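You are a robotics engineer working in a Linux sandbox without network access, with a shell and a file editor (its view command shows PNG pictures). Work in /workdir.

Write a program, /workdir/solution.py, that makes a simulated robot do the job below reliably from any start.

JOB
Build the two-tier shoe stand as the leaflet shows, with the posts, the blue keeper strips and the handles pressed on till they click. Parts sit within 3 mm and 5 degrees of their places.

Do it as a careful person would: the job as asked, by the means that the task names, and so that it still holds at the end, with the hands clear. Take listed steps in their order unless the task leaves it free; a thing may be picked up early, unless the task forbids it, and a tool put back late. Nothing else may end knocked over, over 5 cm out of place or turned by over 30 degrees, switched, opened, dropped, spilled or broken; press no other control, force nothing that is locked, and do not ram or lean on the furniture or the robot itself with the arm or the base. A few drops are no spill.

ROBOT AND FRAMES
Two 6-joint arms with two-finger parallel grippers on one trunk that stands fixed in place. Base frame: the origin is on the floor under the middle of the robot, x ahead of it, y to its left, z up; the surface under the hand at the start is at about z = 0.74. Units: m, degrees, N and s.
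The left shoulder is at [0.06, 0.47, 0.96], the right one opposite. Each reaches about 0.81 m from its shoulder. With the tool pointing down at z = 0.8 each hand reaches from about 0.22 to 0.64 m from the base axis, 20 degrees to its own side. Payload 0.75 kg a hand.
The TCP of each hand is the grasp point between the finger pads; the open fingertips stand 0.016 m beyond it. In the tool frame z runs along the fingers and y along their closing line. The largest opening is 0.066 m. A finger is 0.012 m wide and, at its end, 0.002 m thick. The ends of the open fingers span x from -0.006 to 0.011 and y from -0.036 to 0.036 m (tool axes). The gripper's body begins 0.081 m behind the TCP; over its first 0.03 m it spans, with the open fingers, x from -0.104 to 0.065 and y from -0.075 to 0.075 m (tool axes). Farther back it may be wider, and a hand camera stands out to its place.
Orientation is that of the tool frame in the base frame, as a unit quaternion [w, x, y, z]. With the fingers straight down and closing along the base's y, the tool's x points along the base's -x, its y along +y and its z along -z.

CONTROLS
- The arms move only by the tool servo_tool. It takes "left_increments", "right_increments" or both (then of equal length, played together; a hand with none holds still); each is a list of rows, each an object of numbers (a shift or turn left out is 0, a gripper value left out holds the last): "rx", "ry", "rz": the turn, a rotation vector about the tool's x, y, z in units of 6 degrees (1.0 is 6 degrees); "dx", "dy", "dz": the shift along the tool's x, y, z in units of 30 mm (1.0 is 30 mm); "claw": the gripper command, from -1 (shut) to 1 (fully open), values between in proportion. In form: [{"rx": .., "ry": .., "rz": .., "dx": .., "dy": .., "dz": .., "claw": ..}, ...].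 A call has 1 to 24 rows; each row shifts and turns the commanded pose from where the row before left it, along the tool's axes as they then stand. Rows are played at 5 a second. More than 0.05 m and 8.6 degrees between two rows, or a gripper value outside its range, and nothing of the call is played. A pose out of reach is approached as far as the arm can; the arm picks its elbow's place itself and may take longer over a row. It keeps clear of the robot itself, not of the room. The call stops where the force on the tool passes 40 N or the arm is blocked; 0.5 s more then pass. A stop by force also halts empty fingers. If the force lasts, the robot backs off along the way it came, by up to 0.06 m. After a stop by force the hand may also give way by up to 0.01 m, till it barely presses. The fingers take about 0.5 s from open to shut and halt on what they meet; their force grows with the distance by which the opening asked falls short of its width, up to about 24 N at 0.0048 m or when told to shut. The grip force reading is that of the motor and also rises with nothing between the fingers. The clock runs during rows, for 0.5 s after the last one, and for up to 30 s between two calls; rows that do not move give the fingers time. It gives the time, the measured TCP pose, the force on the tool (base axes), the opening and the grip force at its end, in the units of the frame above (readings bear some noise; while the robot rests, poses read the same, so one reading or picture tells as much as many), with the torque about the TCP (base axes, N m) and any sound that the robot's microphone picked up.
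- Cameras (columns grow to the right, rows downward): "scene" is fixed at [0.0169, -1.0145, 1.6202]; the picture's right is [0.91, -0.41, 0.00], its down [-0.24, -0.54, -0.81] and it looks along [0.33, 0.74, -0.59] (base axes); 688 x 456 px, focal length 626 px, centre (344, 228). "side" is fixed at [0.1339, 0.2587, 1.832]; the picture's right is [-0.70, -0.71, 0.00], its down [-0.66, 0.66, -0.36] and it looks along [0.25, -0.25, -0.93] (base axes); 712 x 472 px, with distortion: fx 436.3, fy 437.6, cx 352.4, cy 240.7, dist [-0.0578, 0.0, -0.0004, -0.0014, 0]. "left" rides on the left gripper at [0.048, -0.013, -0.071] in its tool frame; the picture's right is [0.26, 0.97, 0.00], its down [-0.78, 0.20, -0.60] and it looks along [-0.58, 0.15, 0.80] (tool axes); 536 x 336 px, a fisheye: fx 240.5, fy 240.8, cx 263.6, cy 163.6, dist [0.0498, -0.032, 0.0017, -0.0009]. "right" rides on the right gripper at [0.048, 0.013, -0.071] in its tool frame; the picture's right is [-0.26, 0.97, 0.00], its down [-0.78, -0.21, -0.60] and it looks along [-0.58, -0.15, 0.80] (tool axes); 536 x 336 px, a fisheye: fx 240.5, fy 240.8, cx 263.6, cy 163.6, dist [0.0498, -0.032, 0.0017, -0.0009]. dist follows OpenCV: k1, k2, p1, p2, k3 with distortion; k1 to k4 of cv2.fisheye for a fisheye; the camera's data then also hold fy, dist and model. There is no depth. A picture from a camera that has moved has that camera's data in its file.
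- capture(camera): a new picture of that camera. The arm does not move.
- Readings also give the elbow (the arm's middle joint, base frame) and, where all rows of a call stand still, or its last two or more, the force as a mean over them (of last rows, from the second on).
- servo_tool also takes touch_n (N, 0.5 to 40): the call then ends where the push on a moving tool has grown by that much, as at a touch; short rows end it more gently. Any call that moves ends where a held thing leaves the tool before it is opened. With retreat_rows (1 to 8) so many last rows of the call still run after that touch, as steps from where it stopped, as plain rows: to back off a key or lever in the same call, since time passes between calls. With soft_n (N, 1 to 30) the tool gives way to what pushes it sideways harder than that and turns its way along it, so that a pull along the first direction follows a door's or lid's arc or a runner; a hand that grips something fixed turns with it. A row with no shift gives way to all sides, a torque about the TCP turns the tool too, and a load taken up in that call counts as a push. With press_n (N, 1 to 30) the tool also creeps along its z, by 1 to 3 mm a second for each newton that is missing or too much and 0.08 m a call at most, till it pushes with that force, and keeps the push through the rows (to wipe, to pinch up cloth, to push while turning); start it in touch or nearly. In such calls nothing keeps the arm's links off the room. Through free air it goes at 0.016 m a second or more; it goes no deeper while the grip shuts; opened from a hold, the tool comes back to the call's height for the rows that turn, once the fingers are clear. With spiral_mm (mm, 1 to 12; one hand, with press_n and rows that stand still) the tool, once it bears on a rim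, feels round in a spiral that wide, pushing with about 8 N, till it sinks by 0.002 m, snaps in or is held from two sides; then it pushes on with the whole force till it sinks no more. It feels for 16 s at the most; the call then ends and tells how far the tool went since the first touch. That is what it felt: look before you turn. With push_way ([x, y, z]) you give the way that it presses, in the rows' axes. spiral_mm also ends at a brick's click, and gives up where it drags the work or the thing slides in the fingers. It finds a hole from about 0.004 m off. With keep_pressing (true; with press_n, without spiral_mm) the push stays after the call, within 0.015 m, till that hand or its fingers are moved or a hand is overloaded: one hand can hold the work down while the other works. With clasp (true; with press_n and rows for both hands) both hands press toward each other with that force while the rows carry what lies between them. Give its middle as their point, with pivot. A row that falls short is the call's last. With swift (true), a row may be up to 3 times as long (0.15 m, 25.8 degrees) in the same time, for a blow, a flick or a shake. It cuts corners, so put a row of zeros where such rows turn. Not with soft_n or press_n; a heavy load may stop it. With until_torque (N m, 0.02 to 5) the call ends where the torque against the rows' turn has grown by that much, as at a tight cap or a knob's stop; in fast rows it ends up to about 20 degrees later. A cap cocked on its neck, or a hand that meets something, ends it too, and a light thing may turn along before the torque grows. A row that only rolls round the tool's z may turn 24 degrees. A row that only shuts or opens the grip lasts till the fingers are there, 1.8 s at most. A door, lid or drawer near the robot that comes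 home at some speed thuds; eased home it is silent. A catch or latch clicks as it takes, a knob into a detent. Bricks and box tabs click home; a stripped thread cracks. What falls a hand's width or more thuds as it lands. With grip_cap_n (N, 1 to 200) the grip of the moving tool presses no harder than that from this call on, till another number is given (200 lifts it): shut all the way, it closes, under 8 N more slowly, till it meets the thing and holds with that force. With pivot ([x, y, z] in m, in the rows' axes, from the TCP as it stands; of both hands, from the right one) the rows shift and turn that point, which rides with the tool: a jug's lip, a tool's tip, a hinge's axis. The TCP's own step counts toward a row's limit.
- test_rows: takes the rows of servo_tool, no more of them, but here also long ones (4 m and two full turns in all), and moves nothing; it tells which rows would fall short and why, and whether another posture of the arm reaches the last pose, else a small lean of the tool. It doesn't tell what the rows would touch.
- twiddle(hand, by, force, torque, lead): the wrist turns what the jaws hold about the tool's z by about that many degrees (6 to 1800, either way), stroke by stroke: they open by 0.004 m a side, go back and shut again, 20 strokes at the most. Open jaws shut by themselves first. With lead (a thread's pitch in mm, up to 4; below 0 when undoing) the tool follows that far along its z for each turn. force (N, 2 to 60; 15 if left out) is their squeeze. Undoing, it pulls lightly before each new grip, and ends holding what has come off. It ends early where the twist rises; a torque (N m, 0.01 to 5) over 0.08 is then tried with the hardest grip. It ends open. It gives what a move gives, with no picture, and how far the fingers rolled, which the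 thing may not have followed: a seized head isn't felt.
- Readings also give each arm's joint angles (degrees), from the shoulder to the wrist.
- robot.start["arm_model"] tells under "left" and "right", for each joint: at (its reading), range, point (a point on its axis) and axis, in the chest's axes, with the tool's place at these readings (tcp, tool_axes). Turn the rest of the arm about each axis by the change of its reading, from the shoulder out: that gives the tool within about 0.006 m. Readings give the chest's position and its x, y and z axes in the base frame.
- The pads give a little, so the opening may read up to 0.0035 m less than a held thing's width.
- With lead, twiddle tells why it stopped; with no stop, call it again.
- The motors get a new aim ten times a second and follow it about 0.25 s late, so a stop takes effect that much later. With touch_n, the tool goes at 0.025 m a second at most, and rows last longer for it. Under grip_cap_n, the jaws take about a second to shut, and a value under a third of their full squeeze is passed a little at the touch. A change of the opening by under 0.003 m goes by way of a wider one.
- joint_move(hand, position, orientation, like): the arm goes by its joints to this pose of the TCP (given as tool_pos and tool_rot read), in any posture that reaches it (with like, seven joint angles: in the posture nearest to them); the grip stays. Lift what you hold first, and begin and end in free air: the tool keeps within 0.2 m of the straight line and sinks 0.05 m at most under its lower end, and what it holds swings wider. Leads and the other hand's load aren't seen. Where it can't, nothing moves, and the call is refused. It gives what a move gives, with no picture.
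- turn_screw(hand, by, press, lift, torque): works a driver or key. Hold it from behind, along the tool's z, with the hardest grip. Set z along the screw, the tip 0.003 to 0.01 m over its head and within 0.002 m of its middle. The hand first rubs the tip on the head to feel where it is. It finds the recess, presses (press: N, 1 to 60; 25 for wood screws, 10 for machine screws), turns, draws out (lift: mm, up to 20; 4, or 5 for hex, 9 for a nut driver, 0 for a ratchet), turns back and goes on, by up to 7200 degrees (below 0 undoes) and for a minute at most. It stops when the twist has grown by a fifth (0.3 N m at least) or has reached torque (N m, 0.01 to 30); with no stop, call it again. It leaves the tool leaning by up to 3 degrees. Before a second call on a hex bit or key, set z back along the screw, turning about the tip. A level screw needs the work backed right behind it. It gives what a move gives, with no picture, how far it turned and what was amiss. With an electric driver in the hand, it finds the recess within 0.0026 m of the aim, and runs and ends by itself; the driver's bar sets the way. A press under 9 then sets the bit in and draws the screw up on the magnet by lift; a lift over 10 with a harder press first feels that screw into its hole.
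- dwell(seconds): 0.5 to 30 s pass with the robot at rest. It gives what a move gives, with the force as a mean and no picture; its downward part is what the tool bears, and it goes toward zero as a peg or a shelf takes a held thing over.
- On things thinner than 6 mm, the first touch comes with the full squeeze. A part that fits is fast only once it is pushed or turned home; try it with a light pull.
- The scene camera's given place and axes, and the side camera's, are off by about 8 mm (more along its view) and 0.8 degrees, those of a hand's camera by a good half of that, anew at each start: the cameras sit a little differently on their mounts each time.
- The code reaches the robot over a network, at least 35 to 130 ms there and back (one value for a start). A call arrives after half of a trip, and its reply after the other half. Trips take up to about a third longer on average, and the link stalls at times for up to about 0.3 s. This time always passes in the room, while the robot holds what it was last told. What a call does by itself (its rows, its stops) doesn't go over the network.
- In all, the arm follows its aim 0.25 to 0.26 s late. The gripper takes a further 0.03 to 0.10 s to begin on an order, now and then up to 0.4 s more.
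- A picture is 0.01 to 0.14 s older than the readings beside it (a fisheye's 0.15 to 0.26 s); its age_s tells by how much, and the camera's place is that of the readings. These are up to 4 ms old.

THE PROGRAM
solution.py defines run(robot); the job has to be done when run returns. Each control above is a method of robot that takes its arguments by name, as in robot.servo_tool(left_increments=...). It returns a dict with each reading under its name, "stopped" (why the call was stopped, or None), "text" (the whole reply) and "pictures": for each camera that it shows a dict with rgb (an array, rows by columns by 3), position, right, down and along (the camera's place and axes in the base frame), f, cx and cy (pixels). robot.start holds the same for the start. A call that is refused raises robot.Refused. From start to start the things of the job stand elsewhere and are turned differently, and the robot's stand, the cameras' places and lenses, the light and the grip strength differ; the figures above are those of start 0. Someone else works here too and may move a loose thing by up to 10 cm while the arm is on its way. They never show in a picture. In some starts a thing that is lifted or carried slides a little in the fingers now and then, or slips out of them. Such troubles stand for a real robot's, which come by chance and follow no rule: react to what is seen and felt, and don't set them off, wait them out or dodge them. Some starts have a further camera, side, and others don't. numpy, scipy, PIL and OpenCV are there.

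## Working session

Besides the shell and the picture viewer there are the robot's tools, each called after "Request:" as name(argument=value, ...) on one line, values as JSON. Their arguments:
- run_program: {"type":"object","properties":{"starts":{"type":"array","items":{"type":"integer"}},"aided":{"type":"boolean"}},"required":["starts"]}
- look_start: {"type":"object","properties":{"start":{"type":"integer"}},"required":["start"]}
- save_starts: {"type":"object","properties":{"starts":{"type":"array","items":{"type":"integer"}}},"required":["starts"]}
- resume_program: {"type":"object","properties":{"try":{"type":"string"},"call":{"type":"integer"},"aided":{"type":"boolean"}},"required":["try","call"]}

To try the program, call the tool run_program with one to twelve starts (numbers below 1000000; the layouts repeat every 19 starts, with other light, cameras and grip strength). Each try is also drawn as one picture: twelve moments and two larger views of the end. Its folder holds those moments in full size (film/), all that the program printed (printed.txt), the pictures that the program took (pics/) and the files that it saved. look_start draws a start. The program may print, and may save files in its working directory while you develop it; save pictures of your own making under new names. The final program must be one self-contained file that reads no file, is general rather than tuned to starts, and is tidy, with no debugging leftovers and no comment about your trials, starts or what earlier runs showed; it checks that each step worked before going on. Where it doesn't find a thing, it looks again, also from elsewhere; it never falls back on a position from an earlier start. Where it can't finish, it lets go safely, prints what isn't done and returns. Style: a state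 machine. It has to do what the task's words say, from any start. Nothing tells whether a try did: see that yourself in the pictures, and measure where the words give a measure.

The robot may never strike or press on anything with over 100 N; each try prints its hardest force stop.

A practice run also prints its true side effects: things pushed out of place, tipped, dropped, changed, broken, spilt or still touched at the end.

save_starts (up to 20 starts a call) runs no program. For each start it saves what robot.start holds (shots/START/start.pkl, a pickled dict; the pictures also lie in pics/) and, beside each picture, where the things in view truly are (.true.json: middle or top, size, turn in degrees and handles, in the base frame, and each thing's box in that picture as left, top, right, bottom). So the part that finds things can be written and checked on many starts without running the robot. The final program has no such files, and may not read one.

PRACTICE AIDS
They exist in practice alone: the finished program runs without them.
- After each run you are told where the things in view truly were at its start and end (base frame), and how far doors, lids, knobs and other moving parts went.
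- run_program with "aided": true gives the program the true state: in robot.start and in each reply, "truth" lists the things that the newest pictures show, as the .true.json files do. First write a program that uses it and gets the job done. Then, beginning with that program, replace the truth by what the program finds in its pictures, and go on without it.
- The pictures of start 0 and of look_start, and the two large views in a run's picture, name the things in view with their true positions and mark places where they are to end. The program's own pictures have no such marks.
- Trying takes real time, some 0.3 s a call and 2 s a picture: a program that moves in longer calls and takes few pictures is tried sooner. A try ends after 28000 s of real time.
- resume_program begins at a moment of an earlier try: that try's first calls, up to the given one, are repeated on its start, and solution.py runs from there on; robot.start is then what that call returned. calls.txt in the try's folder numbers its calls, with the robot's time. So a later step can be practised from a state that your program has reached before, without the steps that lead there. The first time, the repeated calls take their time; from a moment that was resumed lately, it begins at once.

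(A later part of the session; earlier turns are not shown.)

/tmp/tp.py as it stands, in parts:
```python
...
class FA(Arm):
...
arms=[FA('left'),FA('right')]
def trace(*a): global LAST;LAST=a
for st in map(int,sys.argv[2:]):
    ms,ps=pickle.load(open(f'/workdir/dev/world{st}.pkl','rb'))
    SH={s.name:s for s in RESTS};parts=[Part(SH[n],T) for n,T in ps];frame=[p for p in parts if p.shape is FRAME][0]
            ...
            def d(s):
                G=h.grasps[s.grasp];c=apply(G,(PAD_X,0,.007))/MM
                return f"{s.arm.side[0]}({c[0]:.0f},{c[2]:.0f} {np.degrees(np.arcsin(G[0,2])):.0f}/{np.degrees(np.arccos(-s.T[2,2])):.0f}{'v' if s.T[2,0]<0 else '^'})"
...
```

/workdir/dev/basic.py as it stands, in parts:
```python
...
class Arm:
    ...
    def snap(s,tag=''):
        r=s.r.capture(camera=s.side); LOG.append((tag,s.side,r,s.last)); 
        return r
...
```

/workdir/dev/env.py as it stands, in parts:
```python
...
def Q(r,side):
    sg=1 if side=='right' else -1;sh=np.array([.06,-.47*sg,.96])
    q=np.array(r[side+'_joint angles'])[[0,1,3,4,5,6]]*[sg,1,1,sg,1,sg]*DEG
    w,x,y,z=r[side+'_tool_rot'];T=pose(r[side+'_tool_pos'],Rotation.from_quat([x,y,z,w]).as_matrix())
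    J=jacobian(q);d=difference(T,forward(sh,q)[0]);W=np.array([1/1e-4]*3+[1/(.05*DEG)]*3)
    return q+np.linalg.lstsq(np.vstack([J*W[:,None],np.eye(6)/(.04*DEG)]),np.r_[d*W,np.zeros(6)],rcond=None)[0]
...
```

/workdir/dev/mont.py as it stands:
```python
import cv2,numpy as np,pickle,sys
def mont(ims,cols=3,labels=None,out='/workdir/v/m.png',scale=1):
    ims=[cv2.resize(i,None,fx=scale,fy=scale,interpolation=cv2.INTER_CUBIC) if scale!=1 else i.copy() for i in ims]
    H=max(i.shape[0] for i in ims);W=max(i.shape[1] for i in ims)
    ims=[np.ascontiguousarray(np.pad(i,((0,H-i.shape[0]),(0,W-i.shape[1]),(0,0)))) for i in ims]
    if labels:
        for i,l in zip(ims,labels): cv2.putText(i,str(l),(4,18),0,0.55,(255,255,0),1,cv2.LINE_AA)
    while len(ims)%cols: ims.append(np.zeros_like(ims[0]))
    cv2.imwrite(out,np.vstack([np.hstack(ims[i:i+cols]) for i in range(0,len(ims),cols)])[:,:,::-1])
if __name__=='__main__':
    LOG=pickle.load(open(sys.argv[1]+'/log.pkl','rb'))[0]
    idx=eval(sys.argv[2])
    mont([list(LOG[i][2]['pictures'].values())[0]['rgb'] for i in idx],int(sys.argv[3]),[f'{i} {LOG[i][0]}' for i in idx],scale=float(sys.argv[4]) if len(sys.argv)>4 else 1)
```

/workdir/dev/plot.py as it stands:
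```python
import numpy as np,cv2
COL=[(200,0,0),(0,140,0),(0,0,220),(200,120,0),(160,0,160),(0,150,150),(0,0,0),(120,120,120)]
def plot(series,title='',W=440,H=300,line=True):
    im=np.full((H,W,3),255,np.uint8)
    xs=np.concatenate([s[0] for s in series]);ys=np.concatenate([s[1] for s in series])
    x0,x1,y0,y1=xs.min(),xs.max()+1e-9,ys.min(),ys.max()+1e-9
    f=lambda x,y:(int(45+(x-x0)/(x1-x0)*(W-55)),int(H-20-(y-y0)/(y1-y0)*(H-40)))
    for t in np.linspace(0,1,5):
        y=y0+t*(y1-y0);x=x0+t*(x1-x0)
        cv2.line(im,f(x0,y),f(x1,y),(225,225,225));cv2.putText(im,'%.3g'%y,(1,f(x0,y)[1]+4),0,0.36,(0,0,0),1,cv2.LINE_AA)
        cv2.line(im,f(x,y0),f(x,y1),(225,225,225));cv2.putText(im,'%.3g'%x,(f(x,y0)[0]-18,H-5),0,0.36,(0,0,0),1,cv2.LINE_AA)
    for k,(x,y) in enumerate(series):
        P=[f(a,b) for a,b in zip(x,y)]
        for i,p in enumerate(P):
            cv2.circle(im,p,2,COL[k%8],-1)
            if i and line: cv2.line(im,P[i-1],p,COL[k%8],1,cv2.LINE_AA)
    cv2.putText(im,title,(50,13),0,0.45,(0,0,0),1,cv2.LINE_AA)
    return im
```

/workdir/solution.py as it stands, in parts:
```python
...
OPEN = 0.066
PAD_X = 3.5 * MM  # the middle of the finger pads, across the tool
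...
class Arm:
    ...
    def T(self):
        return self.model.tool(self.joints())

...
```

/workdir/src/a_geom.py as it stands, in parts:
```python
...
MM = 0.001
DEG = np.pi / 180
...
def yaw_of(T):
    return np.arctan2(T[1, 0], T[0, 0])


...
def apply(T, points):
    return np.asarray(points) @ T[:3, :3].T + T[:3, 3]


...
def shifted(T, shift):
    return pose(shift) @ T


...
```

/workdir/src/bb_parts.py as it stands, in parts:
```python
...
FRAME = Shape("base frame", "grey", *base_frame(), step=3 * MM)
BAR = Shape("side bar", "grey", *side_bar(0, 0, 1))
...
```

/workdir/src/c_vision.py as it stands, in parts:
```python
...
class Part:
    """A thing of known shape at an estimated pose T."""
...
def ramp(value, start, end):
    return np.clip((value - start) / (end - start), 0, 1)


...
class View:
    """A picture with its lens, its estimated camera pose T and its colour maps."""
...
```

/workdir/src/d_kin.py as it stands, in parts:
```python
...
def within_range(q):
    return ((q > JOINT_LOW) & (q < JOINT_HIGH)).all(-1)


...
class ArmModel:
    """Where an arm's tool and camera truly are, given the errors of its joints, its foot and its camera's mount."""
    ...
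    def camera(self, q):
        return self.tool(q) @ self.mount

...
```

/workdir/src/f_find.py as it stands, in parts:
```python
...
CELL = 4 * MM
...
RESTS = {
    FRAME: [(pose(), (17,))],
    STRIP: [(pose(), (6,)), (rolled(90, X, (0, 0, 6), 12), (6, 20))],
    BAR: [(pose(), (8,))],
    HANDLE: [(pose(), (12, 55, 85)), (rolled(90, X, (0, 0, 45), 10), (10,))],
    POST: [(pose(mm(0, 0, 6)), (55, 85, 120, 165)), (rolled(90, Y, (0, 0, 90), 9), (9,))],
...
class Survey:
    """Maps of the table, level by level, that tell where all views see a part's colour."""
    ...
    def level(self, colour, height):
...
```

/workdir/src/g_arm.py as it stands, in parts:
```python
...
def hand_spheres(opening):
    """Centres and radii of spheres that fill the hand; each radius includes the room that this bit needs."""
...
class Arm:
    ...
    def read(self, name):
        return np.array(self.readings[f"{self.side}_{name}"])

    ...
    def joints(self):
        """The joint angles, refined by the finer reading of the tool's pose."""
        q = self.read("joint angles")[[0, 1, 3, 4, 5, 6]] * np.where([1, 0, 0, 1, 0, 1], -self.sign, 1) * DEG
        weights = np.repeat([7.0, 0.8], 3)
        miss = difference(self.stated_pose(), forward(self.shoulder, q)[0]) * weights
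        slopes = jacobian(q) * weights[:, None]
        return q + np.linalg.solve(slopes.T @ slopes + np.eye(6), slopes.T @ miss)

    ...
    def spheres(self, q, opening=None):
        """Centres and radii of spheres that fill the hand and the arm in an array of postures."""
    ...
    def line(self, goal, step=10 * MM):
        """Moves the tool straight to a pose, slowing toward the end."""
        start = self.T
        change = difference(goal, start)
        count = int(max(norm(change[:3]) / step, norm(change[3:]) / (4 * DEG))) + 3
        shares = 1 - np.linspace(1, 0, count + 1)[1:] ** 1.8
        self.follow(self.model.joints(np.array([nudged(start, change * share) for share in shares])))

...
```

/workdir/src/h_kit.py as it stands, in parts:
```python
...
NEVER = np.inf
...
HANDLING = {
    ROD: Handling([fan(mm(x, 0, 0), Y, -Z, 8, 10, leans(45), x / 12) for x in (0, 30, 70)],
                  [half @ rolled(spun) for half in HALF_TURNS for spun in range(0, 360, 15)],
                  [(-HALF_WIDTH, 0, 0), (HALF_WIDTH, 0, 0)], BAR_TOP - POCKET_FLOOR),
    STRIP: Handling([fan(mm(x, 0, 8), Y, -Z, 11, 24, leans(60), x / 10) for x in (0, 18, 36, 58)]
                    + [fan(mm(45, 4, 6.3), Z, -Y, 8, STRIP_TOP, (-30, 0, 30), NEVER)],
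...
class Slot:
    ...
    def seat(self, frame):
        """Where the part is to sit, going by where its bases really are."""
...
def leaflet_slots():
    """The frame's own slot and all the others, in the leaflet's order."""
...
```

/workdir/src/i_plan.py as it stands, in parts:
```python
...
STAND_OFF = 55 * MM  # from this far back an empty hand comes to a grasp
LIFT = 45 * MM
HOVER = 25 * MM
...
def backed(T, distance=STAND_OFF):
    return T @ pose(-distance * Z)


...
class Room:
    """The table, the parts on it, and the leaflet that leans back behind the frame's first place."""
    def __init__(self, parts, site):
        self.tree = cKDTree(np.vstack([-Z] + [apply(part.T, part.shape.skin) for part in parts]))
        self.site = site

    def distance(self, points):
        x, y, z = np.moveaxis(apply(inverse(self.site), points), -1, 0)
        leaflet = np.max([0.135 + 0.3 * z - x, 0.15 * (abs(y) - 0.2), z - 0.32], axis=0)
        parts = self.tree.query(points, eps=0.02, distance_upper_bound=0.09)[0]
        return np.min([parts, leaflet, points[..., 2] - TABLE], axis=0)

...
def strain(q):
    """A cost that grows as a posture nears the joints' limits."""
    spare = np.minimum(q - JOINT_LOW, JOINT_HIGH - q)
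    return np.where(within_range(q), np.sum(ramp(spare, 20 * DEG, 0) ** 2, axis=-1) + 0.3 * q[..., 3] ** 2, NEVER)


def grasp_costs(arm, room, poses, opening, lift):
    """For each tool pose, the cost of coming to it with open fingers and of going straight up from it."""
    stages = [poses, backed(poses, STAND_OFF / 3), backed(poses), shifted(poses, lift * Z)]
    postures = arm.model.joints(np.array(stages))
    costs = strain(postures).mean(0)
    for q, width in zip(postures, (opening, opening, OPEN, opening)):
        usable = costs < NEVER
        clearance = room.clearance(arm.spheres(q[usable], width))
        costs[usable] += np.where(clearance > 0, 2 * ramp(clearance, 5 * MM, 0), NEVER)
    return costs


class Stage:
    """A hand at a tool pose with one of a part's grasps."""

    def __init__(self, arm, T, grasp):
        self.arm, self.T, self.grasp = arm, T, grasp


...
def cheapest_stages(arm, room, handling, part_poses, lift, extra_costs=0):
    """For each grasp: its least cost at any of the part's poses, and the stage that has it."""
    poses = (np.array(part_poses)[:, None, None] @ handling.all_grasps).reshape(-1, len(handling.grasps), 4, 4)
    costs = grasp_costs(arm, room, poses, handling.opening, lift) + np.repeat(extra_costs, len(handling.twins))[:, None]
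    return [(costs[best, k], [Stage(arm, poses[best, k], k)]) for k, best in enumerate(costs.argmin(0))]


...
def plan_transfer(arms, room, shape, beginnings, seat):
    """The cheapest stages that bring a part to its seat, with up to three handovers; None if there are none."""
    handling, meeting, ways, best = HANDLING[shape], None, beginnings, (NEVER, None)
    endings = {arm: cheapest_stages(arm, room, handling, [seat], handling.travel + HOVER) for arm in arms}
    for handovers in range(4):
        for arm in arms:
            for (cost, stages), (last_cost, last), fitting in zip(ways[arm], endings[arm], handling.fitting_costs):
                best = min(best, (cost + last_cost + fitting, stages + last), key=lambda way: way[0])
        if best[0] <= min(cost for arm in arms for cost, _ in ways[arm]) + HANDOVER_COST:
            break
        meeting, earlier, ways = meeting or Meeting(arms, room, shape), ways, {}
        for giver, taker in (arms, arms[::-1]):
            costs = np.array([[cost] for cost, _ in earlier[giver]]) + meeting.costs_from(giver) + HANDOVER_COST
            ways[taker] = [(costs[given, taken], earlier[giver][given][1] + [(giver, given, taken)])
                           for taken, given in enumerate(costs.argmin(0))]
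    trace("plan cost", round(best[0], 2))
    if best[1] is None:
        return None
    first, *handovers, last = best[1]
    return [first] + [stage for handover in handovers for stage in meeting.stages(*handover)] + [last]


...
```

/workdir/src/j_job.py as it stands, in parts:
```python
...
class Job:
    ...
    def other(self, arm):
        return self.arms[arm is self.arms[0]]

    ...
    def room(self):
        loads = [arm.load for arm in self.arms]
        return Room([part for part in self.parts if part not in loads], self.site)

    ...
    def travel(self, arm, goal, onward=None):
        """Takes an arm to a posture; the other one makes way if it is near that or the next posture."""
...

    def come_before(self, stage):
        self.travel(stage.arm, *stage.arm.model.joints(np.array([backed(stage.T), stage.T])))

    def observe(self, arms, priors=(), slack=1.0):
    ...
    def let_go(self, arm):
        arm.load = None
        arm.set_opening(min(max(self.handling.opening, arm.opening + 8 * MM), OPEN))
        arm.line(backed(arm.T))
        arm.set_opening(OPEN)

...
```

```bash
cd /workdir; export OMP_NUM_THREADS=1 OPENBLAS_NUM_THREADS=1; python3 - <<'E'
import re
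p='src/i_plan.py';s=open(p).read()
a=s.index('def grasp_costs');b=s.index('class Stage')
s=s[:a]+'''def pose_costs(arm, room, poses, opening, costs=0):
    """Adds to the costs what it takes to hold the hand in each of the tool poses."""
    q = arm.model.joints(poses)
    costs = costs + strain(q) / 4
    usable = costs < NEVER
    clearance = room.clearance(arm.spheres(q[usable], opening))
    costs[usable] += np.where(clearance > 0, 2 * ramp(clearance, 5 * MM, 0), NEVER)
    return costs


def stand_offs(arm, room, poses, opening, costs=0):
    """For each grasp, the better of the stand-offs behind and above it, and the costs with that way added."""
    behind = pose_costs(arm, room, backed(poses, STAND_OFF / 3), opening, costs)
    behind = pose_costs(arm, room, backed(poses), OPEN, behind)
    above = pose_costs(arm, room, shifted(poses, STAND_OFF / 3 * Z), opening, costs + 1)
    above = pose_costs(arm, room, shifted(poses, STAND_OFF * Z), OPEN, above)
    return np.where((above < behind)[..., None, None], shifted(poses, STAND_OFF * Z), backed(poses)), np.minimum(above, behind)


def grasp_costs(arm, room, poses, opening, lift):
    """For each tool pose, the cost of coming to it with open fingers and of going straight up from it."""
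    costs = pose_costs(arm, room, shifted(poses, lift * Z), opening, pose_costs(arm, room, poses, opening))
    return stand_offs(arm, room, poses, opening, costs)[1]


'''+s[b:]
s=s.replace('''        self.tree = cKDTree(np.vstack([-Z] + [apply(part.T, part.shape.skin) for part in parts]))
        self.site = site
''','''        self.tree = cKDTree(np.vstack([-Z] + [apply(part.T, part.shape.skin) for part in parts]))
        self.parts, self.site = parts, site
''')
s=s.replace('''    endings = {arm: cheapest_stages(arm, room, handling, [seat], handling.travel + HOVER) for arm in arms}
''','''    built = Room(room.parts + [Part(shape, seat)], room.site)
    endings = {arm: cheapest_stages(arm, built, handling, [seat], handling.travel + HOVER) for arm in arms}
''')
open(p,'w').write(s)
p='src/j_job.py';s=open(p).read()
s=s.replace('''    def come_before(self, stage):
        self.travel(stage.arm, *stage.arm.model.joints(np.array([backed(stage.T), stage.T])))
''','''    def stand_off(self, arm, T):
        if self.other(arm).load:
            return backed(T)
        return stand_offs(arm, self.room(), T[None], self.handling.opening)[0][0]

    def come_before(self, stage):
        self.travel(stage.arm, *stage.arm.model.joints(np.array([self.stand_off(stage.arm, stage.T), stage.T])))
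''')
s=s.replace('''        arm.line(backed(arm.T))
''','''        arm.line(self.stand_off(arm, arm.T))
''')
open(p,'w').write(s)
E
(python3 /tmp/tp.py "side bar|handle" 48 23 45 28 51 & python3 /tmp/tp.py "side bar|handle" 52 40 47 > /tmp/o2; wait; cat /tmp/o2)
```

```text
48 [0.626 0.106] [([23.0, -357.0], -170), ([76.0, -431.0], -171), ([36.0, -289.0], -180), ([35.0, -210.0], 178)]
  left side bar              10.13 r(70,14 -30/30v) r(70,14 -30/30v) l(-1,14 45/45^) l(-1,14 45/45^) 1.9s
  right side bar             inf None 0.0s
   picks []
   ends ['l(71,14 -60/60^)', 'l(71,14 -60/60v)', 'r(37,14 -60/60^)', 'r(37,14 -60/60v)', 'r(71,14 -45/45^)', 'r(71,14 -45/45v)', 'r(71,14 -60/60^)', 'r(71,14 -60/60v)']
   meet 4688
  left handle                8.18 r(73,64 -30/30v) r(73,64 -30/30v) l(1,91 45/45^) l(1,91 45/45^) 2.9s
  right handle               2.72 r(1,91 30/48^) r(1,91 30/48^) 0.2s
23 [0.51  0.176] [([8.0, -394.0], 178), ([18.0, -466.0], -178), ([37.0, -236.0], 163), ([-34.0, -330.0], -177)]
  left side bar              10.5 r(71,14 -45/45v) r(71,14 -45/45v) l(-0,14 30/30^) l(-0,14 30/30^) 3.0s
  right side bar             inf None 0.0s
   picks []
   ends ['l(-69,14 -60/60v)', 'l(1,14 -45/45^)', 'l(37,14 -30/30^)', 'l(37,14 -45/45^)', 'l(37,14 -45/45v)', 'l(37,14 -60/60^)', 'l(37,14 -60/60v)', 'l(70,14 -30/30^)', 'l(70,14 -30/30v)', 'l(71,14 -45/45^)', 'l(71,14 -45/45v)', 'l(71,14 -60/60^)']
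   meet 5013
  left handle                7.51 r(73,64 -15/15^) r(73,64 -15/15^) l(1,91 45/45v) l(1,91 45/45v) 4.2s
  right handle               2.74 r(1,91 60/60v) r(1,91 60/60v) 0.2s
45 [0.538 0.105] [([-59.0, -343.0], -4), ([-7.0, -449.0], -1), ([-29.0, -223.0], 167), ([-44.0, -295.0], 179)]
  left side bar              15.79 r(0,14 -15/15^) r(0,14 -15/15^) l(-37,14 60/60^) l(-37,14 60/60^) 2.9s
  right side bar             inf None 0.0s
   picks []
   ends ['r(-69,14 -60/60v)', 'r(0,14 -30/30^)', 'r(1,14 -45/45^)', 'r(37,14 -30/30^)', 'r(37,14 -30/30v)', 'r(37,14 -45/45^)', 'r(37,14 -45/45v)', 'r(37,14 -60/60^)', 'r(37,14 -60/60v)', 'r(70,14 -15/15^)', 'r(70,14 -15/15v)', 'r(70,14 -30/30^)']
   meet 5400
  left handle                7.54 r(73,64 -15/15^) r(73,64 -15/15^) l(1,91 45/45v) l(1,91 45/45v) 3.5s
  right handle               1.32 r(1,91 45/45^) r(1,91 45/45^) 0.2s
28 [0.601 0.157] [([64.0, -343.0], -174), ([19.0, -418.0], 11), ([-25.0, -220.0], 179), ([10.0, -284.0], 5)]
  left side bar              7.45 r(71,14 -45/45v) r(71,14 -45/45v) l(-0,14 30/30^) l(-0,14 30/30^) 1.4s
  right side bar             10.22 r(-70,14 15/15v) r(-70,14 15/15v) l(37,14 -60/60^) l(37,14 -60/60^) 1.5s
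  left handle                7.57 r(73,64 -30/30^) r(73,64 -30/30^) l(1,91 30/30v) l(1,91 30/30v) 2.5s
  right handle               4.72 r(1,91 45/57v) r(1,91 45/57v) 0.1s
51 [ 0.523 -0.068] [([41.0, -337.0], 174), ([29.0, -414.0], 4), ([13.0, -217.0], -178), ([49.0, -268.0], -177)]
  left side bar              11.15 r(36,14 0/0v) r(36,14 0/45^) l(-37,14 60/69v) l(-37,14 60/60v) 2.8s
  right side bar             10.29 r(-70,14 -15/15^) r(-70,14 -15/15^) 2.3s
  left handle                7.96 r(73,64 -15/15^) r(73,64 -15/15^) l(1,91 45/45v) l(1,91 45/45v) 3.4s
  right handle               0.07 r(0,91 15/15^) r(0,91 15/15^) 0.1s
52 [ 0.505 -0.019] [([-3.0, -345.0], -7), ([-36.0, -425.0], 4), ([14.0, -208.0], -178), ([-41.0, -276.0], -173)]
  left side bar              10.79 r(70,14 -15/15^) r(70,14 -15/15^) l(-1,14 45/45^) l(-1,14 45/45^) 4.5s
  right side bar             inf None 0.2s
   picks []
   ends ['r(-70,14 -15/15^)', 'r(-70,14 -30/30^)', 'r(-70,14 -30/30v)', 'r(-69,14 -45/45v)', 'r(-69,14 -60/60v)', 'r(-36,14 -15/15^)', 'r(-36,14 -15/15v)', 'r(-36,14 -30/30^)', 'r(-36,14 -30/30v)', 'r(0,14 0/0^)', 'r(0,14 0/0^)', 'r(0,14 -15/15^)']
   meet 4643
  left handle                7.94 r(73,64 -15/15^) r(73,64 -15/15^) l(1,91 45/45v) l(1,91 45/45v) 5.3s
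  right handle               0.07 r(0,91 15/15^) r(0,91 15/15^) 0.1s
40 [0.489 0.047] [([40.0, -340.0], 176), ([47.0, -415.0], 4), ([61.0, -260.0], -8), ([37.0, -475.0], -4)]
  left side bar              11.23 r(-70,14 30/30v) r(-70,14 30/30v) l(36,14 0/0^) l(36,14 0/0^) 3.2s
  right side bar             5.77 r(36,14 -15/15^) r(36,14 -15/15^) 0.1s
  left handle                8.03 r(73,64 -30/30^) r(73,64 -30/30^) l(1,91 30/30v) l(1,91 30/30v) 4.0s
  right handle               0.81 r(1,91 30/30v) r(1,91 30/30v) 0.2s
47 [0.6   0.157] [([64.0, -343.0], -174), ([18.0, -418.0], 11), ([-25.0, -220.0], 179), ([11.0, -284.0], 5)]
  left side bar              7.45 r(71,14 -45/45v) r(71,14 -45/45v) l(-0,14 30/30^) l(-0,14 30/30^) 2.2s
  right side bar             10.22 r(-70,14 15/15v) r(-70,14 15/15v) l(37,14 -60/60^) l(37,14 -60/60^) 3.0s
  left handle                7.57 r(73,64 -30/30^) r(73,64 -30/30^) l(1,91 30/30v) l(1,91 30/30v) 3.1s
  right handle               4.72 r(1,91 45/57v) r(1,91 45/57v) 0.1s
```

```bash
cd /workdir; export OMP_NUM_THREADS=1 OPENBLAS_NUM_THREADS=1; cat > /tmp/dbg.py <<'E'
src=open('/tmp/tp.py').read();exec(src[:src.index('for st in')])
for st in map(int,sys.argv[1:]):
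    ms,ps=pickle.load(open(f'/workdir/dev/world{st}.pkl','rb'))
    SH={s.name:s for s in RESTS};parts=[Part(SH[n],T) for n,T in ps];frame=[p for p in parts if p.shape is FRAME][0]
    slots=leaflet_slots();slots[0].part=frame
    for slot in slots[1:11]:
        p=[p for p in parts if p.shape is slot.shape and all(s.part is not p for s in slots)][0];p.T=slot.seat(frame);slot.part=p
    bar=max([p for p in parts if p.shape is BAR],key=lambda p:p.T[1,3]);room=Room(parts,frame.T);h=HANDLING[BAR];arm=arms[1]
    print(st,round(yaw_of(frame.T)/DEG));out=[]
    for G in h.grasps:
        T=bar.T@G;r=[]
        for P,o in ((T,h.opening),(shifted(T,LIFT*Z),h.opening),(shifted(T,STAND_OFF*Z),OPEN)):
            q=arm.model.joints(P)
            if not within_range(q): r=None;break
            c,rad=arm.spheres(q,o);d=room.distance(c)-rad;k=d.argmin();r.append((round(d[k]/MM),int(k)))
        if r: out.append((min(x[0] for x in r),f"x{apply(G,(PAD_X,0,.007))[0]/MM:.0f} l{np.degrees(np.arcsin(G[0,2])):.0f}{'v' if T[2,0]<0 else '^'}",r))
    for o in sorted(out)[::-1][:4]: print('  ',o)
print(np.round(hand_spheres(.038)[24:]/MM))
E
python3 /tmp/dbg.py 48 23 45 52
```

```text
48 -7
   (-2, 'x37 l-30v', [(-2, 27), (-2, 27), (-1, 27)])
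   (-5, 'x1 l-45^', [(-5, 22), (6, 24), (6, 24)])
   (-7, 'x37 l-30^', [(-7, 24), (-7, 24), (-7, 24)])
   (-7, 'x1 l-45v', [(-7, 11), (11, 27), (11, 27)])
23 4
   (-15, 'x70 l-15^', [(-15, 32), (-7, 31), (-3, 31)])
   (-22, 'x37 l-30^', [(-22, 32), (-14, 34), (-14, 34)])
   (-24, 'x71 l-45^', [(-24, 30), (-24, 30), (-23, 30)])
   (-25, 'x71 l-45v', [(-25, 30), (-25, 30), (-25, 30)])
45 4
   (5, 'x0 l0^', [(5, 12), (13, 29), (13, 29)])
   (5, 'x-70 l-30v', [(5, 13), (25, 32), (30, 32)])
   (5, 'x-36 l-15v', [(5, 13), (23, 29), (23, 29)])
   (3, 'x-70 l-15^', [(3, 34), (3, 34), (6, 34)])
52 3
   (-1, 'x36 l0^', [(-1, 9), (6, 35), (6, 35)])
   (-1, 'x0 l0v', [(-1, 34), (2, 34), (2, 34)])
   (-2, 'x-36 l0^', [(0, 9), (1, 27), (-2, 10)])
   (-3, 'x70 l15^', [(-3, 8), (6, 35), (8, 29)])
[[   0.  -58.  -98.   28.]
 [   0.  -30.  -98.   28.]
 [   0.   30.  -98.   28.]
 [   0.   58.  -98.   28.]
 [  46.  -13.  -85.   28.]
 [  46.   13.  -85.   28.]
 [   0.    0. -115.   48.]
 [   0.    0. -155.   48.]
 [   0.    0. -200.   48.]
 [ -50.    0. -135.   28.]
 [ -80.  -14. -122.   36.]
 [ -80.   14. -122.   36.]]
```

```bash
cd /workdir; export OMP_NUM_THREADS=1 OPENBLAS_NUM_THREADS=1; ls runs | tail -20; ls runs/009_start42 runs/009_start42/pics | head -70 | tr '\n' ' '; cat dev/logs.py dev/ov.py; python3 -c "
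import json
for s in (4,):
    for t in json.load(open(f'/workdir/shots/{s}/pics/000_scene.true.json'))['things']: print(t)
" | cut -c1-200 | grep -v "steel rod"
```

```text
005_start2
006_start2
006_start21
006_start43
007_start2
007_start43
008_start22
008_start23
008_start25
008_start28
008_start30
008_start34
009_start40
009_start42
009_start45
009_start46
009_start47
009_start48
009_start51
009_start52
runs/009_start42: calls.txt film film.png log.pkl o001.jpg o002.jpg o003.jpg o004.jpg o005.jpg o006.jpg o007.jpg o008.jpg o009.jpg o010.jpg o011.jpg o012.jpg o013.jpg o014.jpg o015.jpg o016.jpg o017.jpg o018.jpg o019.jpg o020.jpg o021.jpg o022.jpg o023.jpg o024.jpg o025.jpg o026.jpg pics printed.txt solution.py trace.txt  runs/009_start42/pics: 000_left.json 000_left.png 000_right.json 000_right.png 000_scene.json 000_scene.png 000_side.json 000_side.png 001_left.json 001_left.png 002_right.json 002_right.png 008_left.json 008_left.png 012_left.json 012_left.png 016_left.json 016_left.png 020_left.json 020_left.png 023_left.json 023_left.png 027_left.json 027_left.png 030_left.json 030_left.png 034_left.json 034_left.png 038_right.json 038_right.png 042_right.json 042_right.png 046_right.json def moves(path):
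    """per arm: list of dict(call, aims (rows+1,6), q0, q, F, M, text)"""
    log,notes=pickle.load(open(path+'/log.pkl','rb'));out={'left':[],'right':[]};cmd={};last=log[0][2]
    st={n[0]:n[1] for n in notes if isinstance(n[0],int)};state='survey'
    for sd in out: cmd[sd]=pose(last[sd+'_tool_pos'],Rotation.from_quat(np.roll(last[sd+'_tool_rot'],-1)).as_matrix())
    for i,(name,kw,r,t) in enumerate(log):
        state=st.get(i,state)
        if 'time_s' not in r or i==0: continue
        for sd,sg in (('left',1),('right',-1)):
            sh=np.array([.06,.47*sg,.96]);P=[cmd[sd]]
            if name=='joint_move' and kw['hand']==sd: P.append(pose(kw['position'],Rotation.from_quat(np.roll(kw['orientation'],-1)).as_matrix()))
            for row in kw.get(sd+'_increments',[]):
                P.append(P[-1]@pose(np.array([row.get('d'+c,0) for c in 'xyz'])*.03,turn(np.array([row.get('r'+c,0) for c in 'xyz'])*6*DEG)))
            if len(P)==1: continue
            cmd[sd]=P[-1];odd=bool(r['stopped'] or 'press_n' in kw)
            if odd: cmd[sd]=pose(r[sd+'_tool_pos'],Rotation.from_quat(np.roll(r[sd+'_tool_rot'],-1)).as_matrix())
            out[sd].append(dict(call=i,name=name,state=state,aims=backward(sh,np.array(P)),q0=Q(last,sd),q=Q(r,sd),F=np.array(r[sd+'_contact_force']),M=np.array(r[sd+'_moment']),text=r['text'],odd=odd,dt=r['time_s']-last['time_s'],width=r[sd+'_grip_width']))
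        last=r
    return out
import sys,cv2,numpy as np
# ov.py run:obs ... -> v/m.png
tiles=[]
for a in sys.argv[1:]:
    r,os_=a.split(':')
    for o in os_.split(','):
        half=o[-1] if o[-1] in 'lr' else '';o=o.rstrip('lr')
        im=cv2.imread(f'/workdir/runs/{r[:3]}_start{r[4:]}/o{int(o):03d}.jpg')
        for k in range(im.shape[1]//1072):
            if half and 'lr'[k]!=half: continue
            t=im[:,k*1072:(k+1)*1072].copy();cv2.putText(t,f'{r}:{o}',(5,30),0,1,(0,255,255),2);tiles.append(cv2.resize(t,None,fx=.72,fy=.72,interpolation=cv2.INTER_AREA))
if len(tiles)%2 and len(tiles)>1: tiles.append(tiles[0]*0)
cv2.imwrite('/workdir/v/m.png',np.vstack([np.hstack(tiles[i:i+2]) for i in range(0,len(tiles),2)]))
{'name': 'stand base frame', 'centre': [0.509, 0.176, 0.759], 'size': [0.334, 0.204, 0.038], 'yaw': -86.0, 'tilt': 0, 'foot_top_z': [0.74, 0.778], 'box': [268, 174, 395, 285]}
{'name': 'notched side bar', 'centre': [0.563, -0.057, 0.754], 'size': [0.024, 0.203, 0.028], 'yaw': -107.0, 'tilt': 0, 'foot_top_z': [0.74, 0.768], 'box': [331, 279, 431, 297]}
{'name': 'notched side bar', 'centre': [0.499, -0.155, 0.754], 'size': [0.024, 0.203, 0.028], 'yaw': -87.0, 'tilt': 0, 'foot_top_z': [0.74, 0.768], 'box': [313, 308, 414, 348]}
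{'name': 'corner post', 'centre': [0.347, -0.114, 0.838], 'size': [0.018, 0.018, 0.184], 'yaw': 83.0, 'tilt': 0, 'foot_top_z': [0.746, 0.929], 'box': [273, 257, 285, 298]}
{'name': 'corner post', 'centre': [0.34, -0.168, 0.838], 'size': [0.018, 0.018, 0.184], 'yaw': 83.0, 'tilt': 0, 'foot_top_z': [0.746, 0.929], 'box': [274, 278, 287, 321]}
{'name': 'corner post', 'centre': [0.333, -0.223, 0.838], 'size': [0.018, 0.018, 0.184], 'yaw': 83.0, 'tilt': 0, 'foot_top_z': [0.746, 0.929], 'box': [276, 301, 289, 345]}
{'name': 'corner post', 'centre': [0.326, -0.277, 0.838], 'size': [0.018, 0.018, 0.184], 'yaw': 83.0, 'tilt': 0, 'foot_top_z': [0.746, 0.929], 'box': [278, 325, 294, 399]}
{'name': 'arched handle', 'centre': [0.546, -0.217, 0.789], 'size': [0.024, 0.204, 0.099], 'yaw': -92.0, 'tilt': 0, 'foot_top_z': [0.74, 0.839], 'box': [345, 311, 451, 364]}
```

```bash
cd /workdir; export OMP_NUM_THREADS=1 OPENBLAS_NUM_THREADS=1; cat > dev/replay.py <<'E'
exec(open('/workdir/dev/env.py').read())
def load(run):
    path='/workdir/runs/%s_start%s'%tuple(run.split('_'));log,notes=pickle.load(open(path+'/log.pkl','rb'));return path,log,notes
def picture(path,log,i):
    sd=log[i][1]['camera'];p=dict(log[i][2]['pictures'][sd]);p['rgb']=cv2.imread(f'{path}/pics/{i:03d}_{sd}.png')[...,::-1];return sd,p
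SHAPES={s.name:s for s in RESTS}
def snap_at(notes,i): return [n for n in notes if isinstance(n[0],int) and n[0]<=i][-1]
def model_of(a):
    m=ArmModel(a['model']['shoulder'],a['model']['stated_mount']);vars(m).update(a['model']);return m
def view_at(path,log,snap,i):
    sd,p=picture(path,log,i);a=snap['arms'][sd=='right'];m=model_of(a);m.foot=m.calibrated_foot
    v=View(p,a['colour'],Q(log[i][2],sd));v.T=m.camera(v.joints);return v
E
cat > /tmp/w.py <<'E'
exec(open('/workdir/dev/replay.py').read())
ims=[]
for run in ('009_42','009_48','009_51'):
    path,log,notes=load(run);n0,_,snap=[n for n in notes if isinstance(n[0],int)][0]
    views=[view_at(path,log,snap,i) for i in range(3,n0) if log[i][0]=='capture']
    parts=[Part(SHAPES[n],T) for n,T in snap['parts']]
    sv=Survey(views,parts)
    im=np.dstack([sv.level('wood',h*MM) for h in (5,20,35)]);im=(np.clip(im,0,1)*255).astype(np.uint8)
    im=cv2.resize(im,None,fx=2,fy=2,interpolation=cv2.INTER_NEAREST)
    for p in parts:
        for x,y,z in apply(p.T,p.shape.hull): im[int((y+.7)/CELL*2+1),int((x-.16)/CELL*2+1)]=(0,255,0)
    ims.append(im[::-1][60:-60])
    if run=='009_42': cv2.imwrite('/tmp/a.png',np.vstack([views[k].raw[...,::-1] for k in (4,14)]))
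a=cv2.imread('/tmp/a.png');a=cv2.resize(a,(int(536*630/672),630))
cv2.imwrite('/workdir/v/m.png',np.hstack(ims+[a]))
E
python3 /tmp/w.py
```

```text
[ WARN:0@0.614] global loadsave.cpp:275 findDecoder imread_('/workdir/runs/009_start42/pics/007_left.png'): can't open/read file: check file path/integrity
Traceback (most recent call last):
  File "/tmp/w.py", line 5, in <module>
    views=[view_at(path,log,snap,i) for i in range(3,n0) if log[i][0]=='capture']
           ~~~~~~~^^^^^^^^^^^^^^^^^
  File "<string>", line 11, in view_at
  File "<string>", line 5, in picture
TypeError: 'NoneType' object is not subscriptable
```

View /workdir/v/m.png

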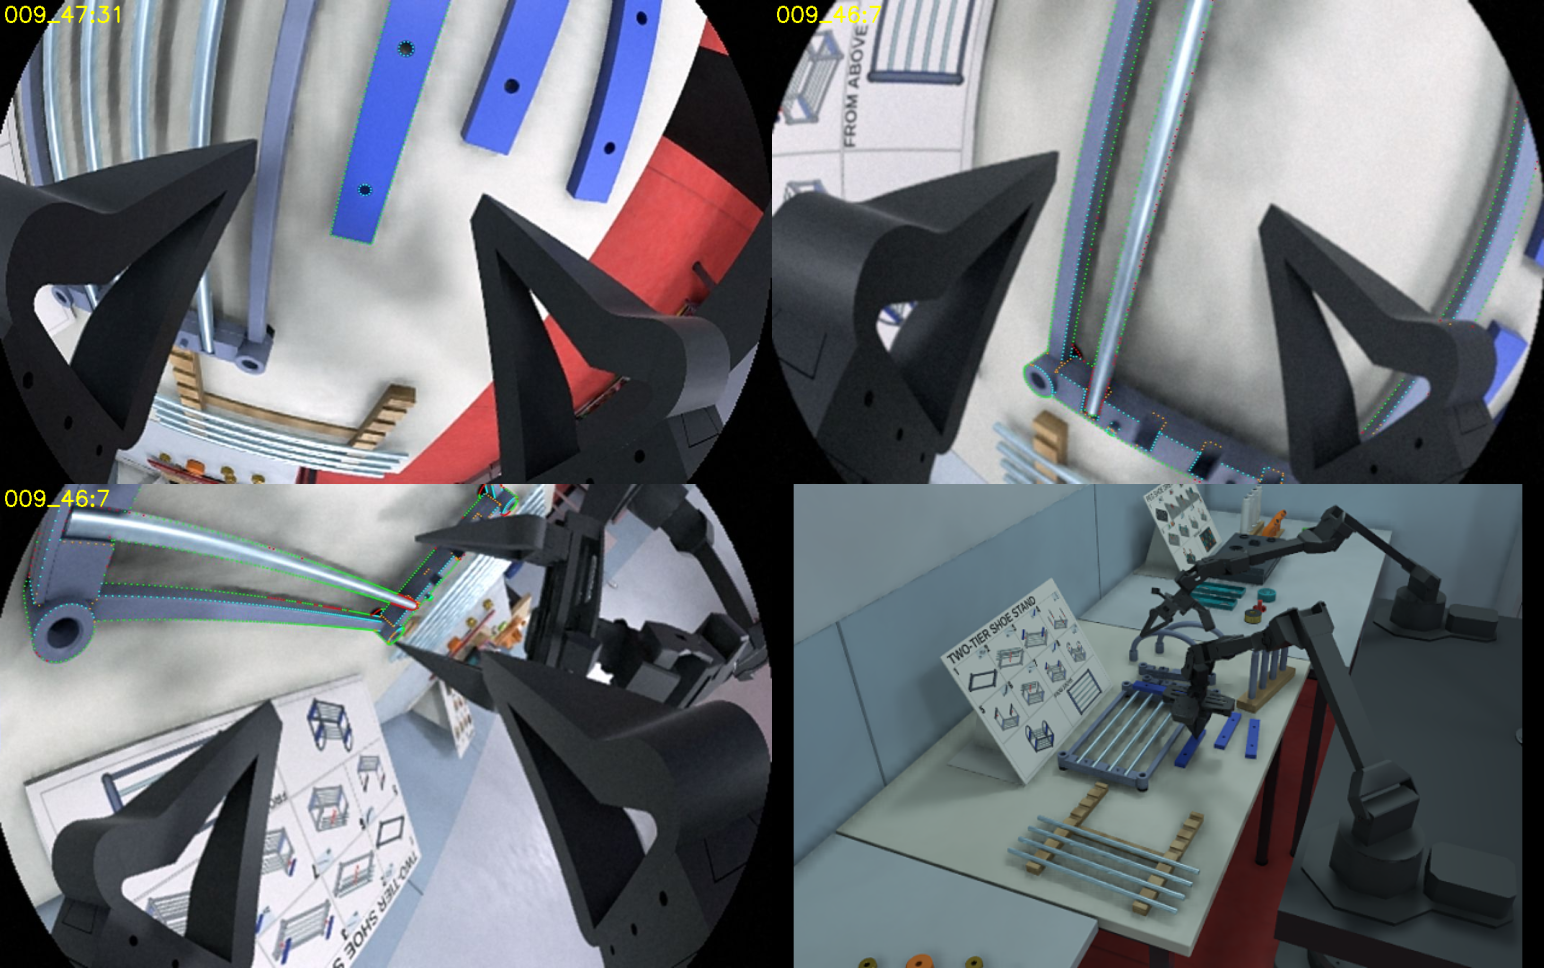

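```bash
cd /workdir; export OMP_NUM_THREADS=1 OPENBLAS_NUM_THREADS=1; python3 - <<'E'
p='dev/replay.py';s=open(p).read()
s=s.replace("cv2.imread(f'{path}/pics/{i:03d}_{sd}.png')","cv2.imread(sorted([f for f in glob.glob(path+'/pics/*.png') if '/000_' not in f],key=lambda f:int(f.split('/')[-1].split('_')[0]))[sum(l[0]=='capture' for l in log[:i])])")
open(p,'w').write(s)
E
python3 /tmp/w.py
```

```text
Traceback (most recent call last):
  File "/tmp/w.py", line 5, in <module>
    views=[view_at(path,log,snap,i) for i in range(3,n0) if log[i][0]=='capture']
           ~~~~~~~^^^^^^^^^^^^^^^^^
  File "<string>", line 12, in view_at
  File "<string>", line 19, in Q
KeyError: 'left_joint angles'
```

```bash
cd /workdir; export OMP_NUM_THREADS=1 OPENBLAS_NUM_THREADS=1; python3 - <<'E'
p='dev/replay.py';s=open(p).read()
s=s.replace("Q(log[i][2],sd)","Q(next(l[2] for l in log[i::-1] if sd+'_joint angles' in l[2]),sd)")
open(p,'w').write(s)
E
python3 /tmp/w.py
```

```text
[ WARN:0@1.807] global loadsave.cpp:1063 imwrite_ Unsupported depth image for selected encoder is fallbacked to CV_8U.
```

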